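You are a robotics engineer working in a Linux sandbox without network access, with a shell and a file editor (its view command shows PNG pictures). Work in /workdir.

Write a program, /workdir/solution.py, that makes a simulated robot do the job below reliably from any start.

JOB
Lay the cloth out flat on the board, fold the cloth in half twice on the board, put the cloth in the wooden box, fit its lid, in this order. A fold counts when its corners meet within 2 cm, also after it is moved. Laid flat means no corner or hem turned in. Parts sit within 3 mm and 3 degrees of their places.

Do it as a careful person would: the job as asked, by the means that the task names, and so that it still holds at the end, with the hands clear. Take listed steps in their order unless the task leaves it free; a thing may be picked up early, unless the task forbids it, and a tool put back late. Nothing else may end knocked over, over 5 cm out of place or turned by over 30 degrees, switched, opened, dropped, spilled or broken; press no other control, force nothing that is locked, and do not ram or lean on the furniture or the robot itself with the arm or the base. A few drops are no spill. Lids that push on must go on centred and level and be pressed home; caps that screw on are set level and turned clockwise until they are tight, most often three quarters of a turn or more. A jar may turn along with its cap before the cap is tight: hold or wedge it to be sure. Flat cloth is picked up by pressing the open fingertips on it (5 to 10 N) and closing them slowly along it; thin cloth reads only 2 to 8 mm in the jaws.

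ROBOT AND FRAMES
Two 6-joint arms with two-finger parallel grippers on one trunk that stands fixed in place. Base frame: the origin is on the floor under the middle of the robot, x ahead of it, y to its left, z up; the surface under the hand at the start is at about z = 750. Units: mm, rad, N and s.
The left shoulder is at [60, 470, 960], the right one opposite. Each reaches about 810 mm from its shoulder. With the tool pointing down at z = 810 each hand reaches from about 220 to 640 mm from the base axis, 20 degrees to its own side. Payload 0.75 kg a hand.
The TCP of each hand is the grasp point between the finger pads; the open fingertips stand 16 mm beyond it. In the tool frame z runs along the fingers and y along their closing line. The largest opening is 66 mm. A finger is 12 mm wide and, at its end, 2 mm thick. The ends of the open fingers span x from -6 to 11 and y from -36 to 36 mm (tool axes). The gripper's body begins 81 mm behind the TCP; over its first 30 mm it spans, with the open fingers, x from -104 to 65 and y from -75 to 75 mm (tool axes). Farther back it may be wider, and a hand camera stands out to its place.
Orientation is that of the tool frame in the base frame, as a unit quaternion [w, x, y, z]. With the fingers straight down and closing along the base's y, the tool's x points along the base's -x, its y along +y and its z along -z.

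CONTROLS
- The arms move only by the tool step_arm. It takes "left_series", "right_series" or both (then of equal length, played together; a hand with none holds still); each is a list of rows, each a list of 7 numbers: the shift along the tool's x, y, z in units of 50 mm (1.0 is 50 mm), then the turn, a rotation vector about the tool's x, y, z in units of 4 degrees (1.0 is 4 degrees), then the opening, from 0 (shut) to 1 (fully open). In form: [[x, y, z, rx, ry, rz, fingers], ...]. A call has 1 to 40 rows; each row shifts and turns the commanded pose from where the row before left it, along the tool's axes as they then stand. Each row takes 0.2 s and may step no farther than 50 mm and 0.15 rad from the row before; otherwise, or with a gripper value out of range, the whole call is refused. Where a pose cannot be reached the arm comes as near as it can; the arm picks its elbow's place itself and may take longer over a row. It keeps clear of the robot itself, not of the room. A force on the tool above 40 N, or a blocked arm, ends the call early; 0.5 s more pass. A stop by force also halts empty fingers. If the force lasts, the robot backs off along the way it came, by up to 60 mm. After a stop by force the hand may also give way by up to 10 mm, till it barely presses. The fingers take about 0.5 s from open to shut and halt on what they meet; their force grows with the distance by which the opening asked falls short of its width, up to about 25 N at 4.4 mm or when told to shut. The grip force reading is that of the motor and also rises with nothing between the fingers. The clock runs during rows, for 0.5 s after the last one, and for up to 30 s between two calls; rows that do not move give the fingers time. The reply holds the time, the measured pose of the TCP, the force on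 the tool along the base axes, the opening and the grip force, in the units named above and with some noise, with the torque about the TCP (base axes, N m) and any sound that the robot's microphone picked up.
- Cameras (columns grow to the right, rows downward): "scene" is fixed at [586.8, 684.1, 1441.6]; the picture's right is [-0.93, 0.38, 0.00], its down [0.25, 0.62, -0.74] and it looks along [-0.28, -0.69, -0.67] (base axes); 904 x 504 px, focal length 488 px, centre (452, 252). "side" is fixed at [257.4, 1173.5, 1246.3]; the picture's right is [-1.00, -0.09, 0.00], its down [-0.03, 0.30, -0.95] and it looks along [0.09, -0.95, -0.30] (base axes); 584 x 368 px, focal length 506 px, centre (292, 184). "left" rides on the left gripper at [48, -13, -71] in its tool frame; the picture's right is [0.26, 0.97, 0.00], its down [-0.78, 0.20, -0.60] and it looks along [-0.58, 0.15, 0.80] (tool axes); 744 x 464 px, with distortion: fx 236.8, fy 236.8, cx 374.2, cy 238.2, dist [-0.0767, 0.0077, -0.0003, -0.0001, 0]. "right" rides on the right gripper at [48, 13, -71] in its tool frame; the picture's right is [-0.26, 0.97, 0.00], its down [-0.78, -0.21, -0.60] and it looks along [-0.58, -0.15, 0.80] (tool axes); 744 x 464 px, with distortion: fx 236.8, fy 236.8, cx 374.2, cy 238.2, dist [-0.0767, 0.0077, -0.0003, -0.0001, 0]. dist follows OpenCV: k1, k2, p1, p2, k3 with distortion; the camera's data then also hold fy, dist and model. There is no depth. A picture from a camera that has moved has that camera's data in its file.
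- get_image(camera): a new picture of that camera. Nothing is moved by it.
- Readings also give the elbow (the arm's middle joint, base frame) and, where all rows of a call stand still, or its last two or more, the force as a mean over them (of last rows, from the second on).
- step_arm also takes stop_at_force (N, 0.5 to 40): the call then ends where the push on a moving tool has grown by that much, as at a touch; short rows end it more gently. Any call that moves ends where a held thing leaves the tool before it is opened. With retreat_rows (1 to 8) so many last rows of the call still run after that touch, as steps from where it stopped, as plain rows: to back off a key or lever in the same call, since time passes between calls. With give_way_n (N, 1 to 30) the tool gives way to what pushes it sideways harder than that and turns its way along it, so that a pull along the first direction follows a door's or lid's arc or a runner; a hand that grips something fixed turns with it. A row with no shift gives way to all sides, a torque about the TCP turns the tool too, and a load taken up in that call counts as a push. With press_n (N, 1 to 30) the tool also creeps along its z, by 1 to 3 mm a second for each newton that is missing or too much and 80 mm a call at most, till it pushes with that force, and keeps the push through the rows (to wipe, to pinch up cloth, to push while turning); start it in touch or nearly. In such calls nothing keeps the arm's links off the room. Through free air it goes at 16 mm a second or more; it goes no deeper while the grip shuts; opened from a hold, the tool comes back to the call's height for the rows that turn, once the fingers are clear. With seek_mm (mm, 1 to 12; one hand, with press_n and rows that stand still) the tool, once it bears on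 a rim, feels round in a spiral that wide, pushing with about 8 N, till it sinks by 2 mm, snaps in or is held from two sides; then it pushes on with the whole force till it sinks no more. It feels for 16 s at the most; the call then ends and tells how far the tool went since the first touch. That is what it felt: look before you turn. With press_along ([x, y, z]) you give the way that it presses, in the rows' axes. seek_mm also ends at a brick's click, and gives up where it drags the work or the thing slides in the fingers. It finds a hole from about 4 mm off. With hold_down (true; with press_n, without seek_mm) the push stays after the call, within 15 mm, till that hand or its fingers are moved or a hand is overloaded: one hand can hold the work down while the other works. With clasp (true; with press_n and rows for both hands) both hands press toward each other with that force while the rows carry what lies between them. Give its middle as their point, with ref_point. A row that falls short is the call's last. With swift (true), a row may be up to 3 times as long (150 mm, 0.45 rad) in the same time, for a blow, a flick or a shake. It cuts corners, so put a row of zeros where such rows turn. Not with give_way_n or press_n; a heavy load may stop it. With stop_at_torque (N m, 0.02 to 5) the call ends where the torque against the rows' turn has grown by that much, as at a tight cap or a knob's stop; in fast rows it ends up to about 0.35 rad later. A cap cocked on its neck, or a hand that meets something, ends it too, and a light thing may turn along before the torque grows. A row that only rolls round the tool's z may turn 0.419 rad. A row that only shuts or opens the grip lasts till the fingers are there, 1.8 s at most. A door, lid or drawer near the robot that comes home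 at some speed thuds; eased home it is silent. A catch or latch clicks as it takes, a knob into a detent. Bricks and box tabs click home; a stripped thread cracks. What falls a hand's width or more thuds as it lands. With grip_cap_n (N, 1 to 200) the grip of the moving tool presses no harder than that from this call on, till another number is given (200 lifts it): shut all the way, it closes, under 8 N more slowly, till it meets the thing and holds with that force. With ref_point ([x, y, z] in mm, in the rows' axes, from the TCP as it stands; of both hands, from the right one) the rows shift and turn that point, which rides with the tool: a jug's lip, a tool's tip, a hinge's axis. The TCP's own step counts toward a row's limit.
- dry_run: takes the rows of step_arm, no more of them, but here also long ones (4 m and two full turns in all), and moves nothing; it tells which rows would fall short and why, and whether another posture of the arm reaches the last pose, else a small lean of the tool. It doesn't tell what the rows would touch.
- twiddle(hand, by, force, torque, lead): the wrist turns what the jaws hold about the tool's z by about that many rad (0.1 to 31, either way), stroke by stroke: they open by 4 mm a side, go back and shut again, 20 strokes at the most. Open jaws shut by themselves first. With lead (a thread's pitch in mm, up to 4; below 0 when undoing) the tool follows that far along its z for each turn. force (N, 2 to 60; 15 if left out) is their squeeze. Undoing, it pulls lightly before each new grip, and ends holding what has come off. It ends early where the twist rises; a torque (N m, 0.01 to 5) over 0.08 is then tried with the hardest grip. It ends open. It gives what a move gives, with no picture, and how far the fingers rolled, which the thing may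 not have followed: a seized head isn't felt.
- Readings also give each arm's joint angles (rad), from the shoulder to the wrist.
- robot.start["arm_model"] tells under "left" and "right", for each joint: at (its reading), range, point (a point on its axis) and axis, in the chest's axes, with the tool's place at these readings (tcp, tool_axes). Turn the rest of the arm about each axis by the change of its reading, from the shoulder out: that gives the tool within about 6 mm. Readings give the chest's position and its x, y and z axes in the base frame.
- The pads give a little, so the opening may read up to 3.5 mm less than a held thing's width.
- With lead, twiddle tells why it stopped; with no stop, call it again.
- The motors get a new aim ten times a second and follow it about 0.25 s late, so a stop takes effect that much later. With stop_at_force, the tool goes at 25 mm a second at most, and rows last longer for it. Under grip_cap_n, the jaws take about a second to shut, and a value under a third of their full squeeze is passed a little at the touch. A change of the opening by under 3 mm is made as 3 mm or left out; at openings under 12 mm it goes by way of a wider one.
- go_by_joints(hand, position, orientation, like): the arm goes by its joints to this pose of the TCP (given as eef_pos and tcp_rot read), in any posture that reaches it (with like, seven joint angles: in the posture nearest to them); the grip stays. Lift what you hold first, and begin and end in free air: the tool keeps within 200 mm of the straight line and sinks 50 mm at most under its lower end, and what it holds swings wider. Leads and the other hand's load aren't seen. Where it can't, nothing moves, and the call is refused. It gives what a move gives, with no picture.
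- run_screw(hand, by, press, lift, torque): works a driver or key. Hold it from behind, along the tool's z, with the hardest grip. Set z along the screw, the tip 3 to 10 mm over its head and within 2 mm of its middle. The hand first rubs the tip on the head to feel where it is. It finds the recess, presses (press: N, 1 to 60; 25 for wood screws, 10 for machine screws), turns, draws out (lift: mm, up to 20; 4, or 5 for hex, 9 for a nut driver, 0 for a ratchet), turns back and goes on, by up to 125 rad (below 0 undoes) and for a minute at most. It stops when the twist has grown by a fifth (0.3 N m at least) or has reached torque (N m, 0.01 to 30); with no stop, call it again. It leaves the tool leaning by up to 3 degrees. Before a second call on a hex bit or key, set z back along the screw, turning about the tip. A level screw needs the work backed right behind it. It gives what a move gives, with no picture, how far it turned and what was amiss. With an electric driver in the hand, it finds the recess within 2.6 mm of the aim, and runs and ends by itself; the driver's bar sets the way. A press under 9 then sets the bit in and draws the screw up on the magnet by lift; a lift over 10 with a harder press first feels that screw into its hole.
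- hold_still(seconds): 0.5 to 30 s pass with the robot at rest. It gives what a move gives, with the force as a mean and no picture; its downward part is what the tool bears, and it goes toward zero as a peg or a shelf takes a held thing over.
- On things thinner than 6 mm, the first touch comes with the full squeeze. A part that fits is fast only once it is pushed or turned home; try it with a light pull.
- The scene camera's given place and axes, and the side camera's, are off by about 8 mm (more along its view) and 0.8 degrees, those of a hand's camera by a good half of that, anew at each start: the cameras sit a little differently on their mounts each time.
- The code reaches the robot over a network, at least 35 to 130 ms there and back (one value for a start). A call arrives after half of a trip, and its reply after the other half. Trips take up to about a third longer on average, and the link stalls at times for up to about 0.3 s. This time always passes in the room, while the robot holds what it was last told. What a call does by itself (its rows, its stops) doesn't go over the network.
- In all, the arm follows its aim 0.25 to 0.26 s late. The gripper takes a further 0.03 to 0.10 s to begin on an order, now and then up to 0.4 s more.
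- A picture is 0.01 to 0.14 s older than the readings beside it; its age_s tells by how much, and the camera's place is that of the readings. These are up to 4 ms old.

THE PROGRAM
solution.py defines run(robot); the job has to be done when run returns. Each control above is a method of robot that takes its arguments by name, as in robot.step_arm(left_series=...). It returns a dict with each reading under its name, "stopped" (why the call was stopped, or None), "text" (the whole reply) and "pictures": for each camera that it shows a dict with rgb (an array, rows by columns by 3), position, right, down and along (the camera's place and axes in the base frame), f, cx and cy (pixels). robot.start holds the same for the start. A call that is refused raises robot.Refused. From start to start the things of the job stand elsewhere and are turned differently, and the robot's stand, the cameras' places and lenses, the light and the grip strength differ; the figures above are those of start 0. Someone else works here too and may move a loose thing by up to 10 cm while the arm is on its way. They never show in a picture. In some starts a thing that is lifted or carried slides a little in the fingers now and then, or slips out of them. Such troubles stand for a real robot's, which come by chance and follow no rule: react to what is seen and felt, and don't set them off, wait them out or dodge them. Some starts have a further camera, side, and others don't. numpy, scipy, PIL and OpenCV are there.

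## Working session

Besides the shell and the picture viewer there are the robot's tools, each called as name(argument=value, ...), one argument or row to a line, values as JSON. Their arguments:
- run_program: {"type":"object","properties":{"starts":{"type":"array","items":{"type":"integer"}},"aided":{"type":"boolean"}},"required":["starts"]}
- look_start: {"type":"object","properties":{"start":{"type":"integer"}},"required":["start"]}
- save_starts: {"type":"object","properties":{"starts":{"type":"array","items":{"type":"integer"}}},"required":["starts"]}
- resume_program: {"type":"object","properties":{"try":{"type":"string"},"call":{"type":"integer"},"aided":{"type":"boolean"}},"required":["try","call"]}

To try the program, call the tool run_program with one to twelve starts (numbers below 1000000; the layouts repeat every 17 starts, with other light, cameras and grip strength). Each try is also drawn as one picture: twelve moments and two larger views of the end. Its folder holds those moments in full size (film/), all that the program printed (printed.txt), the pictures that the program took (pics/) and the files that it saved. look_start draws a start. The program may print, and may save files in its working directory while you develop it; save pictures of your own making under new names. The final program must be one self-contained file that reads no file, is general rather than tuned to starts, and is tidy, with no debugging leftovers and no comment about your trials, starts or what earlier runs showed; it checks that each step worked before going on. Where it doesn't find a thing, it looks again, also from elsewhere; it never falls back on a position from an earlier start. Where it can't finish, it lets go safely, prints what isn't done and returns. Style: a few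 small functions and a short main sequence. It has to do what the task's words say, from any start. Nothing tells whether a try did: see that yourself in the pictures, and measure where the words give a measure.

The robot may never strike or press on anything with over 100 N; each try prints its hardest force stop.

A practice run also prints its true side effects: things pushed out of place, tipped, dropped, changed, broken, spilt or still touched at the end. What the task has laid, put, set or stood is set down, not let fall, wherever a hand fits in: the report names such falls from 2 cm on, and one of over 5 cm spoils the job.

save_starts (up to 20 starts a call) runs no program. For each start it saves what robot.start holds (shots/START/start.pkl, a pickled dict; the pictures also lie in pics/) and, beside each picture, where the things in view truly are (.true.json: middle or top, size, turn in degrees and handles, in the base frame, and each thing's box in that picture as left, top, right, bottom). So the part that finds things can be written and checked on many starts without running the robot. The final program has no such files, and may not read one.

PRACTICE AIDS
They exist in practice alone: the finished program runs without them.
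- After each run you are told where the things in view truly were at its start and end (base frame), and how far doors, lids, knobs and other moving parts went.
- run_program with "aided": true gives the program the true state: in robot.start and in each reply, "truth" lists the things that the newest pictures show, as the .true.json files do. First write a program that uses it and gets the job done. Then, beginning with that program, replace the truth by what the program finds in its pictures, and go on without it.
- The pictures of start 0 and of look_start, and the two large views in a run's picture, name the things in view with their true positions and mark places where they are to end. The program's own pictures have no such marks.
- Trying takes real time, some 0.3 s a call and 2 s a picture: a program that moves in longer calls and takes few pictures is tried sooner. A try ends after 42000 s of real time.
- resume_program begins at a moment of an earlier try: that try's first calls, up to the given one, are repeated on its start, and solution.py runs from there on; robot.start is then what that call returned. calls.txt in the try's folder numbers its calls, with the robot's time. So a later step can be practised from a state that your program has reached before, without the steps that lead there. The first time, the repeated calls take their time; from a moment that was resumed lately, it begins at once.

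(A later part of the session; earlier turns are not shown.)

View /workdir/runs/044_start2/film.png

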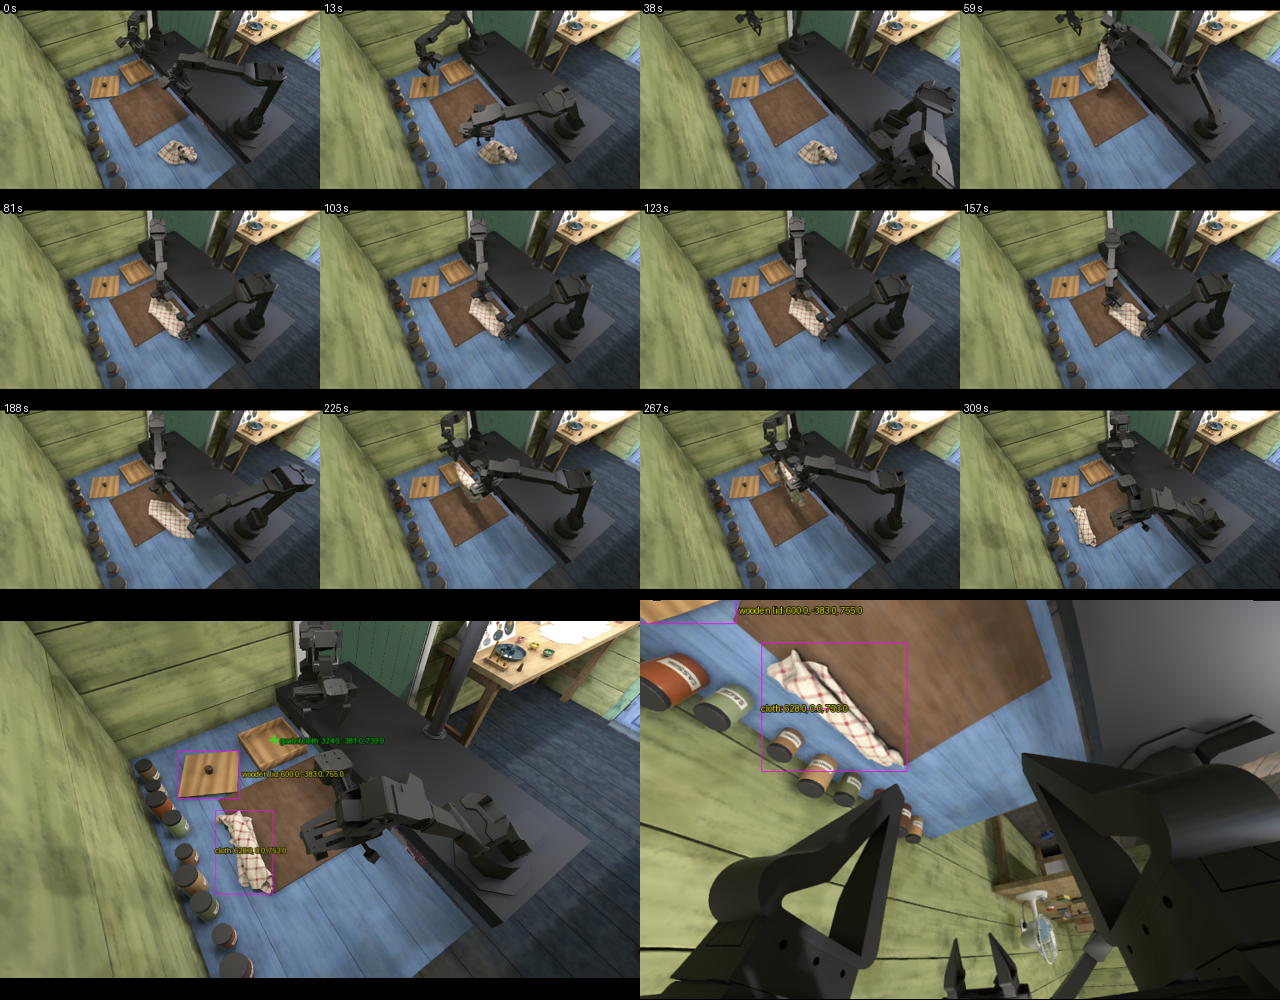

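```bash
cd /workdir && wc -l src/*.py && cat src/a_head.py src/b_arm.py src/c_view.py
```

```text
   81 src/a_head.py
  130 src/b_arm.py
  131 src/c_view.py
  150 src/d_rig.py
  114 src/e_sight.py
  173 src/f_cloth.py
   90 src/g_fold.py
  104 src/h_box.py
   48 src/i_main.py
 1021 total
"""Spread a cloth on the board, fold it twice, put it in the wooden box and fit the lid.

Lengths are in mm and angles in rad, in the base frame. A hand's pose is the point between
its fingertips and the tool's rotation matrix.
"""
from collections import namedtuple
from contextlib import contextmanager, suppress
from itertools import combinations, permutations, product, zip_longest

import cv2
import numpy as np
from scipy import ndimage
from scipy.optimize import least_squares
from scipy.spatial.transform import Rotation

BOARD, BOARD_HEIGHT = 420.0, 6.0
CLOTH, CHECK, OWN_CORNER = 315.0, 33.4, .7
BOX, BOX_HEIGHT, BOX_DEPTH = 216.0, 45.0, 39.0
LID_HEIGHT, LID_PLATE, KNOB = 14.0, 7.0, 28.0
UPPER_ARM, FOREARM, HAND, FINGER = np.array([59.55, 0.0, 300.0]), 300.0, 215.7, 16.0
X, Y, UP = np.eye(3)
DEG, QUARTER = np.pi / 180, np.pi / 2

Square = namedtuple("Square", "centre yaw")
Corner = namedtuple("Corner", "score place inward")
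Step = namedtuple("Step", "tip rot opening", defaults=(None, None, None))


class Trouble(Exception):
    """A step could not be done as planned."""


# ---------------------------------------------------------------- geometry

def turn(vector):
    return cv2.Rodrigues(np.asarray(vector, float))[0]


def turn_between(first, second):
    return Rotation.from_matrix(first.T @ second).as_rotvec()


def length(vectors):
    return np.linalg.norm(vectors, axis=-1)


def mix(first, second, share):
    return first + (second - first) * share


def heading(angle):
    return np.array([np.cos(angle), np.sin(angle), 0.0])


def bearing(vector):
    return np.arctan2(vector[1], vector[0])


def wrap(angle, period=2 * np.pi):
    return (angle + period / 2) % period - period / 2


def place_on(square, ahead, left, up=0.0):
    """A point given from the middle of a square, along its sides."""
    return square.centre + turn(UP * square.yaw) @ np.array([ahead, left, up], float)


def off_centre(square, points):
    """How far points lie from the middle of a square, along whichever of its sides that is farther."""
    return abs((points - square.centre) @ turn(UP * square.yaw))[..., :2].max(-1)


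def shifted(steps, shift):
    return {arm: Step(step.tip + shift, step.rot) for arm, step in steps.items()}


def pointing(yaw, lean=0.0):
    """Fingers down with the camera facing yaw, and the fingertips leant that way."""
    return turn(UP * yaw) @ turn(-Y * lean) @ np.diag([-1.0, 1.0, -1.0])


# ---------------------------------------------------------------- arms

class Arm:
    """Kinematics of one arm, with the errors of its joints, its foot and its camera."""

    SPREAD = np.r_[np.array([1, .5, .5, 3, 3, 4]) * DEG, 6, 4, 3, 6, 6, 6, [.5 * DEG] * 3, .01, 2, 2]
    BODY = np.array([(x, y * side, z) for side in (1, -1) for x, y, z in (
        (0, 40, 0), (0, 68, -80), (-30, 76, -97), (30, 76, -97), (-104, 25, -100), (68, 25, -90))])

    def __init__(self, name, reading):
        self.name, self.side = name, 1 if name == "left" else -1
        self.shoulder = np.array([60.0, 470.0 * self.side, 960.0])
        self.error = np.zeros(len(self.SPREAD))
        self.read(reading)
        self.aim, self.opening = None, 1.0
        self.goal = Step(*self.pose())
        picture = reading["pictures"][name]
        self.mount = (self.goal.rot.T @ (picture["position"] - self.goal.tip),
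                      self.goal.rot.T @ camera_axes(picture))

    def read(self, reading):
        self.joints = np.delete(reading[self.name + "_joint angles"], 2)
        self.joints[[0, 3, 5]] *= -self.side
        self.planned = self.joints
        self.width = reading[self.name + "_width"]
        self.squeeze = reading[self.name + "_grasp_force"]

    @property
    def holding(self):
        return self.opening == 0 and self.width > .7

    def forward(self, q):
        upper = turn(UP * q[0]) @ turn(Y * q[1])
        fore = upper @ turn(Y * (q[2] - QUARTER))
        rot = fore @ turn(X * q[3]) @ turn(Y * q[4]) @ turn(X * q[5]) @ turn(Y * QUARTER)
        return self.shoulder + upper @ UPPER_ARM + fore[:, 0] * FOREARM + rot[:, 2] * HAND, rot

    def pose(self, joints=None):
        """The true pose at these joint readings."""
        tip, rot = self.forward((self.joints if joints is None else joints) + self.error[:6])
        return tip + self.error[6:9], rot

    def solve(self, tip, rot):
        """The joint readings at a true pose; NaN where it is too far."""
        wrist = tip - self.error[6:9] - rot[:, 2] * HAND - self.shoulder
        out, far, upper = length(wrist[:2]), length(wrist), length(UPPER_ARM)
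        if far > upper + FOREARM:
            return np.full(6, np.nan)
        lean = np.arctan2(out, wrist[2])
        lean -= np.arccos((upper ** 2 + far ** 2 - FOREARM ** 2) / (2 * upper * far))
        dip = np.arctan2(upper * np.cos(lean) - wrist[2], out - upper * np.sin(lean))
        lean -= np.arctan2(UPPER_ARM[0], UPPER_ARM[2])
        m = (turn(UP * bearing(wrist)) @ turn(Y * dip)).T @ rot @ turn(-Y * QUARTER)
        return np.array([bearing(wrist), lean, dip - lean + QUARTER, np.arctan2(m[1, 0], -m[2, 0]),
                         np.arccos(m[0, 0]), np.arctan2(m[0, 1], m[0, 2])]) - self.error[:6]

    def reaches(self, tip, rot):
        """Whether the joints allow a pose and the hand keeps off the robot's base plate."""
        q = self.solve(tip, rot)
        body = tip + self.BODY @ rot.T
        over_plate = (body[:, 0] < 178) & (abs(body[:, 1]) < 660) & (body[:, 2] < 842)
        return bool(q[1] < 1.19 and .2 < q[2] < 2.9 and abs(q[3]) < 1.9 and .25 < q[4] < 2.12
                    and abs(q[5]) < 2.85 and not over_plate.any())

    def step_to(self, tip, rot, opening=None, back=0.0):
        """A step to this pose, or back from it along the fingers, which lean as far as the arm's reach asks."""
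        axis = heading(bearing(tip - self.shoulder) - QUARTER)
        for angle in sorted(np.arange(-30, 76, 3) * DEG, key=abs):
            leant = turn(axis * angle) @ rot
            if self.reaches(tip - leant[:, 2] * back, leant):
                return Step(tip - leant[:, 2] * back, leant, opening)
        raise Trouble(f"the {self.name} hand does not reach {np.round(tip)}")

    def level_step(self, tip, yaw, opening, slack=0, least=0):
        """A step to tip with both fingertips level, facing within slack degrees of yaw; or None."""
        leans = range(least or -36, 40, 3)
        for lean, off in sorted(product(leans, range(-slack, slack + 1, 10)),
                                key=lambda choice: abs(choice[0] - 5) + abs(choice[1])):
            rot = pointing(yaw + off * DEG, lean * DEG)
            if all(self.reaches(tip + UP * up, rot) for up in (-8, 60)):
                return Step(tip, rot, opening)
        return None

    @staticmethod
    def lag(joints, motion):
        """How far friction and weight keep the joints behind their aim in a motion."""
        forward = np.array([.15, -.1 - .5 * joints[1], .13, .2, .13, .2])
        backward = -np.array([.15, 1.34 + 1.3 * joints[1], .9, .2, .35, .2])
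        return mix(backward, forward, np.clip(.5 + motion / (.3 * DEG), 0, 1)) * DEG

    def rows(self, aims):
        """The rows of step_arm that lead through these joint angles."""
        poses = [self.forward(aim) for aim in aims]
        return np.array([[*(b - a - (b_rot - a_rot)[:, 2] * FINGER) @ a_rot / 50,
                          *turn_between(a_rot, b_rot) / (4 * DEG), self.opening]
                         for (a, a_rot), (b, b_rot) in zip(poses, poses[1:])])

    def rows_needed(self, step, speed):
        if step.tip is None:
            return 1
        rows = self.rows(np.linspace(self.planned, self.solve(step.tip, step.rot), 7))
        return int(6 * max(length(rows[:, :3]).max() * 250 / speed, length(rows[:, 3:6]).max() / 1.9) + 1.6)

    def rows_to(self, step, count):
        """Make a step the new goal. Gives its rows, which take up the lag as early as they can."""
        opening, aims = self.opening, [self.aim] * (count + 1)
        self.opening = opening if step.opening is None else step.opening
        if step.tip is not None:
            start, self.planned, self.goal = self.planned, self.solve(step.tip, step.rot), step
            lags = self.aim - start, self.lag(self.planned, self.planned - start)
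            for ramp in range(1, count + 1):
                aims = np.linspace(start, self.planned, count + 1)
                aims += mix(*lags, np.minimum(np.arange(count + 1) / ramp, 1)[:, None])
                if (length(self.rows(aims)[:, :6].reshape(-1, 2, 3)) < (1, 2.14)).all():
                    break
        self.aim, rows = aims[-1], self.rows(aims)
        rows[:, 6] = np.linspace(opening, self.opening, count + 1)[1:]
        return rows.tolist()

    def view(self, picture, joints=None):
        """A picture of this hand's camera, placed where the camera truly is."""
        tip, rot = self.pose(joints)
        place, axes = self.mount
        place = place + self.error[9:12]
        edges = [np.cross(Y, 12 * X - place)]
        edges += [np.cross([24, 0, 60], [8, 29 * side, 0] - place) * side for side in (1, -1)]
        return View(picture, tip + rot @ place, rot @ turn(self.error[12:15]) @ axes, self.error[15:],
                    rot @ np.transpose(edges))


# ---------------------------------------------------------------- pictures

def camera_axes(picture):
    axes = np.column_stack([picture[key] for key in ("right", "down", "along")])
    return Rotation.from_matrix(axes).as_matrix()


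def developed(picture):
    return dict(picture, smooth=cv2.GaussianBlur(picture["rgb"].astype(np.float32), (0, 0), .7) + 4)


def warmth(colours):
    """Clearly positive on wood and on the board, clearly negative on the blue table."""
    return np.log(colours[..., 0] / colours[..., 2])


class View:
    """A picture with the place, axes and lens of its camera."""

    def __init__(self, picture, place, axes, lens_error=(0, 0, 0), fingers=-np.outer(UP, [1, 1, 1])):
        self.image, self.place, self.axes, self.fingers = picture["smooth"], place, axes, fingers
        self.focal = np.array([picture["f"], picture.get("fy", picture["f"])]) * (1 + lens_error[0])
        self.middle = np.array([picture["cx"], picture["cy"]]) - .5 + lens_error[1:]
        self.distortion = np.array(picture.get("dist", np.zeros(5)), float)

    def pixels(self, points):
        seen = (points - self.place) @ self.axes
        x, y = np.moveaxis(seen[..., :2] / np.maximum(seen[..., 2:], 1.0), -1, 0)
        k1, k2, p1, p2, k3 = self.distortion
        r2 = np.minimum(x * x + y * y, 9)
        scale = 1 + r2 * (k1 + r2 * (k2 + r2 * k3)) + 2 * (p1 * y + p2 * x) * (r2 < 9)
        return np.stack([x * scale + p2 * r2, y * scale + p1 * r2], -1) * self.focal + self.middle

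    def colours(self, pixels):
        """Colours at a 2-D array of pixels; black outside the picture."""
        pixels = np.clip(pixels, -9, 4000).astype(np.float32)
        return cv2.remap(self.image, pixels, None, cv2.INTER_LINEAR, borderValue=(4, 4, 4))

    def shows(self, points):
        """Whether points are in the picture, and before the open fingers or between them."""
        pixels = self.pixels(points)
        inside = (pixels > 2) & (pixels < np.array(self.image.shape[1::-1]) - 3)
        free = (points - self.place) @ self.fingers > 0
        return inside.all(-1) & (free[..., 0] | free[..., 1:].all(-1))


def slab_outline(square, size, height, eye):
    """Points on the outline of a square slab as seen from eye, and the outline's direction there."""
    points, ways = [], []
    for out in (heading(square.yaw + k * QUARTER) for k in range(4)):
        middle, way = square.centre + out * size / 2, np.cross(UP, out)
        middle = middle - UP * height * ((eye - middle) @ out > 0)
        points += [middle + way * size * share for share in np.linspace(-.46, .46, 24)]
        ways += [way] * 24
    return np.array(points), np.array(ways)


def find_edges(view, points, ways, reach):
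    """Where brown first gives way to blue across an expected outline: found, pixels, normals."""
    pixels = view.pixels(points)
    along = view.pixels(points + ways) - pixels
    normals = along[:, ::-1] * [-1, 1] / (length(along)[:, None] + 1e-9)
    offsets = np.arange(-reach - 3, reach + 3.1, .5)
    colours = view.colours(pixels[:, None] + offsets[:, None] * normals[:, None])
    warm, tint = warmth(colours), colours[..., 0] - colours[..., 2]
    crossing = (warm[:, :-12] > .3) & (warm[:, 12:] < -.17)
    crossing &= np.arange(crossing.shape[1]) < crossing.argmax(1)[:, None] + 12
    fall = (tint[:, 4:-8] - tint[:, 8:-4]) * crossing
    first = fall.argmax(1)
    profile = np.take_along_axis(tint, first[:, None] + np.arange(13), 1)
    brown = np.clip((profile - profile[:, -1:]) / (profile[:, :1] - profile[:, -1:] + 1e-6), 0, 1)
    shift = offsets[first] + (brown.sum(1) - .5) / 2
    return fall.max(1) > 3, pixels + shift[:, None] * normals, normals


def fit_outlines(model, size, reaches, extra=lambda: ()):
    """Fit the size unknowns of model, which gives (view, points, ways) for each picture.

    The unknowns are in units of their expected spread. Gives them and the edge points that agree.
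    """
    def misses(x):
        return np.concatenate([((view.pixels(points) - pixels) * normals).sum(1)[found]
                               for (view, points, _), (found, pixels, normals) in zip(model(x), edges)])

    def cost(x):
        miss = misses(x) * 8 / reach
        return np.r_[np.sign(miss) * np.sqrt(np.log1p(miss ** 2)), extra(), x]

    x = np.zeros(size)
    for reach in reaches:
        edges = [find_edges(*outline, reach) for outline in model(x)]
        x = least_squares(cost, x, max_nfev=12).x
    return x, int((abs(misses(x)) < 1.5).sum())


def ground(centre, yaw, half, pitch):
    """A level grid of points; its first index runs along yaw and its second to the left of that."""
    line = np.arange(-half, half + 1, pitch, dtype=float)
    return centre + line[:, None, None] * heading(yaw) + line[:, None] * heading(yaw + QUARTER)


def find_square(view, around, half, size, allowed=lambda points: True):
    """The square of this size that is most brown within and most blue around, and its score."""
    best, inner = (-np.inf, None), int(size / 5) | 1
    for yaw in np.arange(0, 90, 3) * DEG:
        points = ground(around, yaw, half, 5)
        colours = view.colours(view.pixels(points))
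        brown = (warmth(colours) > .3) & (colours[..., 0] > 1.12 * colours[..., 1]) & allowed(points)
        blue = (warmth(colours) < -.17).astype(float)
        rim = [ndimage.uniform_filter(blue, n) * n * n for n in (inner + 6, inner)]
        score = ndimage.uniform_filter(brown - blue, inner) + .5 * (rim[0] - rim[1]) / (12 * inner + 36)
        if score.max() > best[0]:
            best = score.max(), Square(points.reshape(-1, 3)[score.argmax()], yaw)
    return best


def fingertip_pixels(views, expected):
    """The inner end of each open finger: the peak of what stays colourless in all these pictures."""
    colour = np.mean([np.ptp(view.image, axis=2) for view in views], 0)
    parts = ndimage.label(colour < .45 * np.median(colour[:150]))[0]
    across = (expected[1] - expected[0]) / length(expected[1] - expected[0])
    found = []
    for (column, row), inward in zip(expected.astype(int) - 45, (across, -across)):
        window = parts[row:row + 90, column:column + 90]
        finger = np.argwhere(window == np.bincount(window.ravel(), minlength=2)[1:].argmax() + 1)[:, ::-1]
        if not len(finger):
            return None
        found.append(finger[(finger @ (across[::-1] * [1, -1] + .7 * inward)).argmax()] + (column, row))
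    return np.array(found)
```

```bash
cd /workdir && cat src/d_rig.py
```

```text
# ---------------------------------------------------------------- moving

class Rig:
    """The robot: moves both arms together and takes pictures."""

    def __init__(self, robot):
        self.robot = robot
        self.arms = self.left, self.right = [Arm(name, robot.start) for name in ("left", "right")]
        self.scene_error, self.board = np.zeros(6), None

    def picture(self, camera):
        return developed(self.robot.get_image(camera=camera)["pictures"][camera])

    def scene(self, picture=None):
        picture = picture or self.picture("scene")
        return View(picture, picture["position"] + self.scene_error[:3],
                    turn(self.scene_error[3:]) @ camera_axes(picture))

    def look(self, arm):
        return arm.view(self.picture(arm.name))

    def read(self, reading):
        for arm in (self.left, self.right):
            arm.read(reading)
        return reading["stopped"]

    def anchor(self, arm):
        """Rows count from the commanded pose: make that the pose at which the hand stands."""
        arm.aim = arm.joints + arm.lag(arm.joints, 0)
        tip, rot = arm.forward(arm.aim)
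        like = np.insert(arm.aim * np.where([1, 0, 0, 1, 0, 1], -arm.side, 1), 2, 0)
        try:
            self.read(self.robot.go_by_joints(
                hand=arm.name, position=(tip - rot[:, 2] * FINGER).tolist(), like=like.tolist(),
                orientation=np.roll(Rotation.from_matrix(rot).as_quat(), 1).tolist()))
        except self.robot.Refused as refusal:
            print("going on from the pose as read:", refusal)

    def move(self, paths, speed=220.0, tries=3, **options):
        """Take each hand along its steps, all in time with each other."""
        loaded = [arm for arm in paths if arm.holding and all(not step.opening for step in paths[arm])]
        for arm, steps in paths.items():
            if any(step.tip is not None and np.isnan(arm.solve(*step[:2])).any() for step in steps):
                raise Trouble(f"the way is out of the {arm.name} hand's reach")
            if arm.aim is None:
                self.anchor(arm)
        rows = {arm: [] for arm in paths}
        for steps in zip_longest(*paths.values(), fillvalue=Step()):
            count = max(arm.rows_needed(step, speed) for arm, step in zip(paths, steps))
            for arm, step in zip(paths, steps):
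                rows[arm] += arm.rows_to(step, count)
        for first in range(0, len(rows[arm]), 40):
            series = {arm.name + "_series": rows[arm][first:first + 40] for arm in paths}
            stopped = self.read(self.robot.step_arm(**series, **options))
            if stopped:
                break
        if not stopped and not options and any(abs(arm.aim - arm.joints).max() > 3.2 * DEG for arm in paths):
            stopped = "a hand fell short"
        if stopped or options:
            for arm in paths:
                arm.aim, arm.goal = None, Step(*arm.pose())
        if not all(arm.holding for arm in loaded):
            raise Trouble("a hand lost its hold")
        if stopped:
            # The stop for a lost load also comes when only a loose layer of cloth leaves the fingers.
            if tries == 1 or not ("left the tool" in stopped or "fell short" in stopped):
                raise Trouble(stopped)
            passed = np.argmin([length(step.tip - arm.goal.tip) for step in paths[arm] if step.tip is not None] or 0)
            self.move({arm: steps[passed:] for arm, steps in paths.items()}, speed, tries - 1)

    def carry(self, *targets, speed=200.0, **options):
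        """Take the hands through these targets as if a bar joined them."""
        arms = list(targets[0])
        paths = {arm: [] for arm in arms}
        for start, end in zip([{arm: arm.goal for arm in arms}, *targets], targets):
            tips = np.array([[target[arm].tip for arm in arms] for target in (start, end)])
            middles = tips.mean(1)
            spokes = tips - middles[:, None]
            swing = wrap(bearing(spokes[1, 0]) - bearing(spokes[0, 0]))
            for share in np.linspace(0, 1, int(length(tips[1] - tips[0]).max() / 60) + 2)[1:]:
                for arm, first, last in zip(arms, *spokes):
                    spoke = turn(UP * swing * share) @ mix(first, turn(-UP * swing) @ last, share)
                    rot = start[arm].rot @ turn(turn_between(start[arm].rot, end[arm].rot) * share)
                    paths[arm].append(arm.step_to(mix(*middles, share) + spoke, rot))
        self.move(paths, speed, **options)

    def press(self, holds, force, openings, along=None, **options):
        """Press down, or along a way in the tool's axes, while the fingers go through these openings."""
        series = {arm.name + "_series": [[0] * 6 + [float(min(opening, hold.opening or 1))] for opening in openings]
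                  for arm, hold in holds.items()}
        along = -np.mean([arm.pose()[1][2] for arm in holds], 0) if along is None else along
        stopped = self.read(self.robot.step_arm(**series, press_n=force, press_along=along.tolist(), **options))
        for arm, rows in zip(holds, series.values()):
            arm.aim, arm.goal, arm.opening = None, Step(*arm.pose()), rows[-1][6]
        return stopped

    def rise(self, arm):
        """A step straight up, clear of what stands on the table."""
        return arm.step_to(arm.goal.tip + UP * max(self.board.centre[2] + 120 - arm.goal.tip[2], 0), arm.goal.rot)

    def park(self, arms):
        """Take these hands out of the way, each to its own side."""
        if arms:
            self.move({arm: [self.rise(arm), arm.step_to(arm.shoulder + [300, 60 * arm.side, 70], pointing(0))]
                       for arm in arms})

    def grip(self, arms, opening):
        self.move({arm: [Step(opening=opening)] for arm in arms})


def calibrate(rig):
    """Find the board, and fit the errors of the arms and cameras to its edges seen from many sides."""
    scene = rig.picture("scene")
    score, rough = find_square(rig.scene(scene), np.array([400.0, -150.0, 746.0]), 850, BOARD)
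    if score < .7:
        raise Trouble("the board is not in view")
    rough = Square(rough.centre, wrap(rough.yaw + 20 * DEG, QUARTER) - 20 * DEG)
    rig.arms = [arm for arm in rig.arms if length(rough.centre - arm.shoulder) < 900]
    shots = []
    for ahead, out, up, yaw, lean in ((-60, 230, 260, 30, -10), (-90, 190, 150, -10, -5), (0, 330, 230, 85, 5),
                                      (90, 270, 190, 130, 5), (40, 200, 290, 80, -5)):
        rig.move({arm: [arm.step_to(place_on(rough, ahead, out * arm.side, up),
                                    pointing(rough.yaw - yaw * DEG * arm.side, lean * DEG), 1.0), Step(), Step()]
                  for arm in rig.arms})
        shots += [(arm, rig.picture(arm.name), arm.joints) for arm in rig.arms]

    def finger_ends(arm):
        picture, joints = next(shot[1:] for shot in shots if shot[0] is arm)
        tip, rot = arm.pose(joints)
        return arm.view(picture, joints).pixels(tip + np.array([[8, -33.4, 0], [8, 33.4, 0]]) @ rot.T)

    def finger_misses():
        return 2 * np.ravel([finger_ends(arm) - seen for arm, seen in ends.items() if seen is not None])

    def model(x):
        rig.board = Square(rough.centre + x[:3] * 25, rough.yaw + x[3] * 3 * DEG)
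        rig.scene_error = x[4:10] * np.repeat([10, .8 * DEG], 3)
        for arm, error in zip(rig.arms, x[10:].reshape(len(rig.arms), -1)):
            arm.error = error * Arm.SPREAD
        views = [rig.scene(scene)] + [arm.view(picture, joints) for arm, picture, joints in shots]
        return [(view, *slab_outline(rig.board, BOARD, BOARD_HEIGHT, view.place)) for view in views]

    ends = {arm: fingertip_pixels([arm.view(*shot[1:]) for shot in shots if shot[0] is arm], finger_ends(arm))
            for arm in rig.arms}
    x, agreeing = fit_outlines(model, 10 + len(Arm.SPREAD) * len(rig.arms), (45, 25, 10, 4), finger_misses)
    model(x)
    if agreeing < 25 * len(shots):
        raise Trouble("the cameras do not agree on the board")
```

```bash
cd /workdir && cat src/e_sight.py
```

```text
# ---------------------------------------------------------------- seeing the cloth

class Cloth:
    """The cloth as seen from above: a level grid with its footprint and its red lines."""

    PITCH = 2.0

    def __init__(self, views, around, board, half=300):
        self.points = ground(np.r_[around[:2], board.centre[2] + 2], 0, half, self.PITCH)
        shown = np.array([view.shows(self.points) for view in views])
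        colours = np.array([view.colours(view.pixels(self.points)) for view in views])
        pale = np.array([self.pale(view, seen, board) for view, seen in zip(views, colours)])
        allowed = (self.points[..., 0] > 150) | (abs(self.points[..., 1]) > 680)
        allowed &= (abs((self.points - board.centre) @ turn(UP * board.yaw)) < (280, 590, 9)).all(-1)
        parts = ndimage.label(ndimage.binary_opening(
            (pale | ~shown).all(0) & shown.any(0) & allowed, np.ones((3, 3))))[0]
        largest = parts == np.bincount(parts.ravel(), minlength=2)[1:].argmax() + 1
        self.mask = ndimage.binary_fill_holes(ndimage.binary_closing(largest, np.ones((3, 3))))
        self.whole = ndimage.binary_erosion(shown.any(0), iterations=3)[self.mask].all()
        self.cells = self.points[self.mask]
        self.share = len(self.cells) * (self.PITCH / CLOTH) ** 2
        nearest = (np.array([length(self.points - view.place) for view in views]) + 1e4 * ~shown).argmin(0)
        self.outline = np.choose(nearest, pale) & ndimage.binary_dilation(self.mask, iterations=10) | self.mask
        red = np.choose(nearest, np.log(colours[..., 0] / colours[..., 1]))
        inner = ndimage.binary_erosion(self.mask, iterations=2).astype(float)
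        self.red = inner * (red - ndimage.gaussian_filter(red * inner, 6)
                            / (ndimage.gaussian_filter(inner, 6) + 1e-6))

    @staticmethod
    def pale(view, colours, board):
        """Which colours are neither blue like the table nor as dark or as yellow as the board."""
        brown = view.colours(view.pixels(ground(*board, BOARD / 2 - 6, 6)))
        brown = brown[(warmth(brown) > .33) & (brown[..., 0] > np.maximum(1.17 * brown[..., 1], 70))]
        _, board_green, board_blue = np.median(brown, 0) if len(brown) > 200 else (130, 100, 75)
        green, blue = colours[..., 1], colours[..., 2]
        warm = warmth(colours) > -.12
        bright = blue > np.maximum(1.25 * board_blue, .58 * ndimage.maximum_filter(blue * warm, 7))
        return ndimage.binary_closing(warm & bright & (green / blue < .96 * board_green / board_blue))

    def at(self, layer, points):
        cells = (np.asarray(points) - self.points[0, 0])[..., :2] / self.PITCH
        return ndimage.map_coordinates(layer.astype(float), np.moveaxis(cells, -1, 0), order=1)

    def corner(self, first, second):
        """Where the edges meet that face these two ways."""
        inner = self.cells[(self.cells @ (first + second)).argmax()] - 32 * (first + second)
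        steps, band = np.arange(.5, 60)[:, None, None], np.arange(-20, 21, 4)[:, None]
        return inner + sum(way * np.median(self.at(self.mask, inner + steps * way + band * other).sum(0))
                           for way, other in permutations((first, second)))

    def frame(self, near):
        """The rectangle around the cloth: its middle, its yaw nearest to near, and its two sizes."""
        middle, sizes, angle = cv2.minAreaRect(self.cells[:, :2].astype(np.float32))
        quarters = round((near - angle * DEG) / QUARTER)
        return np.r_[middle, self.cells[0, 2]], angle * DEG + quarters * QUARTER, np.roll(sizes, quarters)

    def outer_corners(self, near):
        """The corners of the cloth as a rectangle: far left, near left, near right and far right."""
        way, across, _ = turn(UP * self.frame(near)[1]).T
        return np.array([self.corner(way * out, across * side) for out, side in ((1, 1), (-1, 1), (-1, -1), (1, -1))])

    def corners(self):
        """Places where the outline is square, best first; true corners have red lines along both hems."""
        def match(layer, kernel):
            return cv2.filter2D(layer.astype(np.float32), -1, kernel.astype(np.float32))

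        offsets, angles, scores = ground(np.zeros(3), 0, 66, self.PITCH), np.arange(0, 360, 6) * DEG, []
        for angle in angles:
            u, v = offsets @ heading(angle - QUARTER / 2), offsets @ heading(angle + QUARTER / 2)
            depth, near = np.minimum(u, v), np.maximum(u, v) < 44
            patch = near & (depth > 5)
            lines = np.exp(-((u - 24) / 6) ** 2) + np.exp(-((v - 24) / 6) ** 2)
            lines = patch * (lines - lines[patch].mean()) / lines[patch].std() / patch.sum()
            bands = [[near & side & (abs(depth - middle) < 5) for middle in (6, -7)] for side in (u < v, v < u)]
            shape = np.minimum(*(match(self.mask, within / within.sum()) - match(self.outline, beyond / beyond.sum())
                                 for within, beyond in bands))
            likeness = match(self.red, lines) / np.sqrt(abs(match(self.red ** 2, patch / patch.sum())) + 2e-5)
            scores.append(np.maximum(shape, 0) ** 2 * (.5 + .6 * np.maximum(likeness, 0)))
        best, angle = np.max(scores, 0), angles[np.argmax(scores, 0)]
        peaks = (best == ndimage.maximum_filter(best, 25)) & (best > .15)
        return sorted(map(Corner, best[peaks], self.points[peaks], angle[peaks]), key=lambda c: -c.score)


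def lookout(arm, centre):
    """A pose from which this hand's camera sees the surroundings of centre, clear of the fingers."""
    for back, off in product(range(190, 600, 50), (90, 75, 60, 45)):
        yaw, lean = -arm.side * off * DEG, np.arctan2(back + 160, 440) - 22 * DEG
        tip, rot = centre - heading(yaw) * back + UP * 370, pointing(yaw, lean) @ turn(UP * arm.side * 10 * DEG)
        if arm.reaches(tip, rot):
            return Step(tip, rot, 1.0)
    raise Trouble(f"the {arm.name} hand cannot look at {np.round(centre)}")


def survey(rig, centre):
    """Lift the hands and take a picture of centre with each of them."""
    rig.move({arm: [rig.rise(arm), lookout(arm, centre), Step()] for arm in rig.arms})
    return [rig.look(arm) for arm in rig.arms]


def find_cloth(rig, expected):
    """Look for the cloth where it is expected, then all along the table."""
    for centre in (expected, *(place_on(rig.board, 0, left) for left in (0, 360, -250))):
        for _ in range(2):
            cloth = Cloth(survey(rig, centre), centre, rig.board)
            if cloth.share < .07:
                break
            if cloth.whole:
                return cloth
            centre = cloth.cells.mean(0)
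        else:
            return cloth
    raise Trouble("the cloth is not in view")
```

```bash
cd /workdir && cat src/f_cloth.py
```

```text
# ---------------------------------------------------------------- spreading the cloth

def work_place(rig, ahead=28, aside=28):
    """A place at most so far from the middle of the board, drawn toward where both hands reach best."""
    toward = (np.array([410.0, 0, 0]) - rig.board.centre) @ turn(UP * rig.board.yaw)
    return place_on(rig.board, np.clip(toward[0], -ahead, ahead), np.clip(toward[1], -aside, aside))


def apart(holds):
    """Whether two hands at these poses keep off each other."""
    (first, first_rot, _), (second, second_rot, _) = holds.values()
    way = heading(bearing(second - first))
    body = np.vstack([Arm.BODY, [(side * 45, 0, -HAND) for side in (1, -1)]])
    return (body @ first_rot.T @ way).max() - (body @ second_rot.T @ way).min() + 20 < length(second - first)


def pinch(rig, holds, force):
    """Press the open fingertips down and close them slowly on the cloth."""
    if not all(holds.values()):
        raise Trouble("the cloth is out of reach")
    rig.park([arm for arm in rig.arms if arm not in holds])
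    rig.move({arm: [arm.step_to(hold.tip + UP * 110, *hold[1:])] for arm, hold in holds.items()})
    for tilt in (0, 1.5 * DEG, -1.5 * DEG):
        rig.move({arm: [Step(hold.tip + UP * up, hold.rot @ turn(X * tilt)) for up in (50, 20, 7)]
                  for arm, hold in holds.items()}, 130)
        rig.press(holds, force, [1.0] * 8)
        widest = max(hold.opening for hold in holds.values())
        stopped = rig.press(holds, force, [*np.arange(widest - .06, .17, -.06), 0.0, 0.0], grip_cap_n=22)
        for squeeze in (23, 24):
            if stopped or min(arm.squeeze for arm in holds) < 12:
                stopped = rig.press(holds, min(force, 8), [0.0] * 3, grip_cap_n=squeeze)
        holds = {arm: hold for arm, hold in holds.items() if not arm.holding}
        if not holds:
            return
        rig.move({arm: [arm.step_to(arm.goal.tip + UP * 30, hold.rot), Step(opening=hold.opening)]
                  for arm, hold in holds.items()})
    raise Trouble("the fingers did not catch the cloth")


def let_go(rig):
    """Lower cloth that hangs in the hands to the board, and open them."""
    loaded = {arm: arm.goal for arm in rig.arms if arm.holding and arm.goal.tip[2] > rig.board.centre[2] + 40}
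    if loaded:
        rig.park([arm for arm in rig.arms if arm not in loaded])
        shift = work_place(rig) - np.mean([step.tip for step in loaded.values()], 0)
        rig.carry(*(shifted(loaded, shift + UP * up) for up in (200, 20)))
    rig.grip(rig.arms, 1.0)


def fetch(rig, place):
    """Bring the cloth from a place on the right back to the board."""
    holds = {rig.right: rig.right.level_step(place, bearing(place - rig.right.shoulder), .7, 40)}
    pinch(rig, holds, 8)
    rig.carry(shifted(holds, UP * 350))
    let_go(rig)
    return work_place(rig)


def lay_down(rig, ends, way, drop):
    """Trail the hanging cloth onto the board along way, till the hands are at ends."""
    path = [shifted(ends, (UP * up - way * back) * drop)
            for back, up in ((1.25, 1.15), (1.18, 1.0), (.8, .86), (.45, .66), (.15, .36), (0, 0))]
    rig.carry(path[0])
    rig.carry(*path[1:], speed=160)
    rig.press(path[-1], 3, np.linspace(.2, .56, 4))


def shake_out(rig, cloth, corners):
    """Hang the cloth from the left hand and lay it down lengthwise. Gives where it then lies."""
    for corner in corners:
        tip = corner.place + heading(corner.inward) * 30
        if hold := rig.left.level_step(tip, bearing(tip - rig.left.shoulder), .55, 30):
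            break
    else:
        return fetch(rig, cloth.cells[length(cloth.cells - work_place(rig)).argsort()[len(cloth.cells) // 10]])
    end = Step(np.array([350.0, 290.0, rig.board.centre[2] + 10]), pointing(-45 * DEG))
    pinch(rig, {rig.left: hold}, 8)
    rig.carry({rig.left: Step(tip + UP * 330, hold.rot)})
    lay_down(rig, {rig.left: end}, Y, 365)
    return end.tip - Y * 150


def pair_rating(first, second):
    """Corners far apart are good to hold, and those at the two ends of one hem are best."""
    span, way = length(second.place - first.place), bearing(second.place - first.place)
    turns = np.array([wrap(first.inward - way), -wrap(second.inward - way - np.pi)])
    askew = min(abs(turns - side * QUARTER / 2).max() for side in (1, -1))
    hem = np.clip(1.5 - askew / (30 * DEG), 0, 1) * (220 < span < CLOTH + 15)
    return (first.score + second.score) * (1 + .5 * hem) + min(span, 280) / 280


def corner_hold(arm, cloth, corner, other):
    """A pose to take a corner: astride it where it is clearly the cloth's own, else just inside it."""
    tip = corner.place + heading(corner.inward) * 35
    if length(other.place - corner.place) > CLOTH + 15 and corner.score > other.score:
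        # Held off its diagonal, the cloth's two other corners come to lie apart.
        hems = [heading(corner.inward + side * QUARTER / 2) for side in (1, -1)]
        tip = tip + 55 * max(hems, key=lambda hem: cloth.at(
            cloth.mask, mix(corner.place, tip, .3) + np.outer(np.arange(0, 110, 5), hem)).sum())
    elif corner.score > OWN_CORNER:
        for facing in (corner.inward, corner.inward + np.pi):
            if hold := arm.level_step(corner.place + heading(corner.inward) * 23, facing, 1.0, 20):
                return hold
    return arm.level_step(tip, bearing(other.place - tip), .55, 90)


def corner_holds(rig, cloth, corners):
    """Poses of both hands at the best pair of corners that they reach, or None."""
    for pair in sorted(combinations(corners, 2), key=lambda pair: -pair_rating(*pair))[:8]:
        for left, right in sorted(permutations(pair), key=lambda order: order[1].place[1]):
            if left.place[1] > right.place[1] - 80:
                holds = {rig.left: corner_hold(rig.left, cloth, left, right),
                         rig.right: corner_hold(rig.right, cloth, right, left)}
                if all(holds.values()) and apart(holds):
                    return holds
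    return None


def stretch_out(rig, cloth, holds):
    """Hang the cloth between both hands, draw it taut and lay it on the board. Gives where it then lies."""
    left, right = (hold.tip for hold in holds.values())
    swing = wrap(rig.board.yaw + QUARTER - bearing(left - right))
    way = heading(rig.board.yaw) * np.sign(np.cross(left - right, cloth.cells.mean(0) - right)[2])
    yaws = {arm: bearing(hold.rot[:, 1]) - QUARTER + swing for arm, hold in holds.items()}
    across, place = heading(rig.board.yaw + QUARTER), work_place(rig)
    pinch(rig, holds, 7)
    rig.carry(shifted(holds, UP * 150),
              {arm: Step(place + across * arm.side * (length(left - right) / 2 - 5) + UP * 320,
                         pointing(rig.board.yaw - arm.side * QUARTER, 12 * DEG)) for arm in holds})
    rig.press(holds, 2, [0.0] * 3, along=turn(Y * 12 * DEG) @ X)
    span = min(length(rig.left.goal.tip - rig.right.goal.tip) - 6, 380)
    SAY('span', int(length(left - right)), int(span), [arm.width for arm in holds], [h.opening for h in holds.values()], int(way[0] > 0))
    ends = {arm: place + way * min(span / 2, 138) + across * arm.side * span / 2 + UP * 10 for arm in holds}
    ends = {arm: arm.level_step(tip, yaws[arm], 0.0, 40) or Step(tip, pointing(yaws[arm])) for arm, tip in ends.items()}
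    lay_down(rig, ends, way, np.interp(span, (300, 380), (285, 190)))
    return place


def lies_flat(cloth, board):
    """Whether the cloth is a full square with four sharp corners, all on the board."""
    corners = cloth.outer_corners(board.yaw)
    sides = length(corners - np.roll(corners, 1, 0))
    blunt = max(length(cloth.cells - corner).min() for corner in corners)
    SAY('flat?', round(cloth.share, 2), sides.round(), round(blunt, 1), int(off_centre(board, corners).max()), [round(float(c.score), 2) for c in cloth.corners()[:5]])
    return cloth.share > .93 and sides.min() > CLOTH - 13 and blunt < 7 and off_centre(board, corners).max() < BOARD / 2 - 6


def spread(rig):
    """Shake and stretch the cloth till it lies flat on the board."""
    place = place_on(rig.board, 0, 200)
    for count in range(1, 21):
        cloth = find_cloth(rig, place)
        if lies_flat(cloth, rig.board) and count > 1:
            return cloth
        corners, place = cloth.corners(), cloth.cells.mean(0)
        holds = count % 7 and np.ptp(cloth.cells, axis=0).max() > 240 and corner_holds(rig, cloth, corners[:7])
        with recovering(rig):
            place = stretch_out(rig, cloth, holds) if holds else shake_out(rig, cloth, corners)
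    raise Trouble("the cloth does not come to lie flat")


@contextmanager
def recovering(rig):
    """Report trouble, let go safely and carry on."""
    try:
        yield
    except (Trouble, rig.robot.Refused) as trouble:
        SAY('TROUBLE', [arm.width for arm in rig.arms])
        print(trouble)
        with suppress(Trouble, rig.robot.Refused):
            let_go(rig)
```

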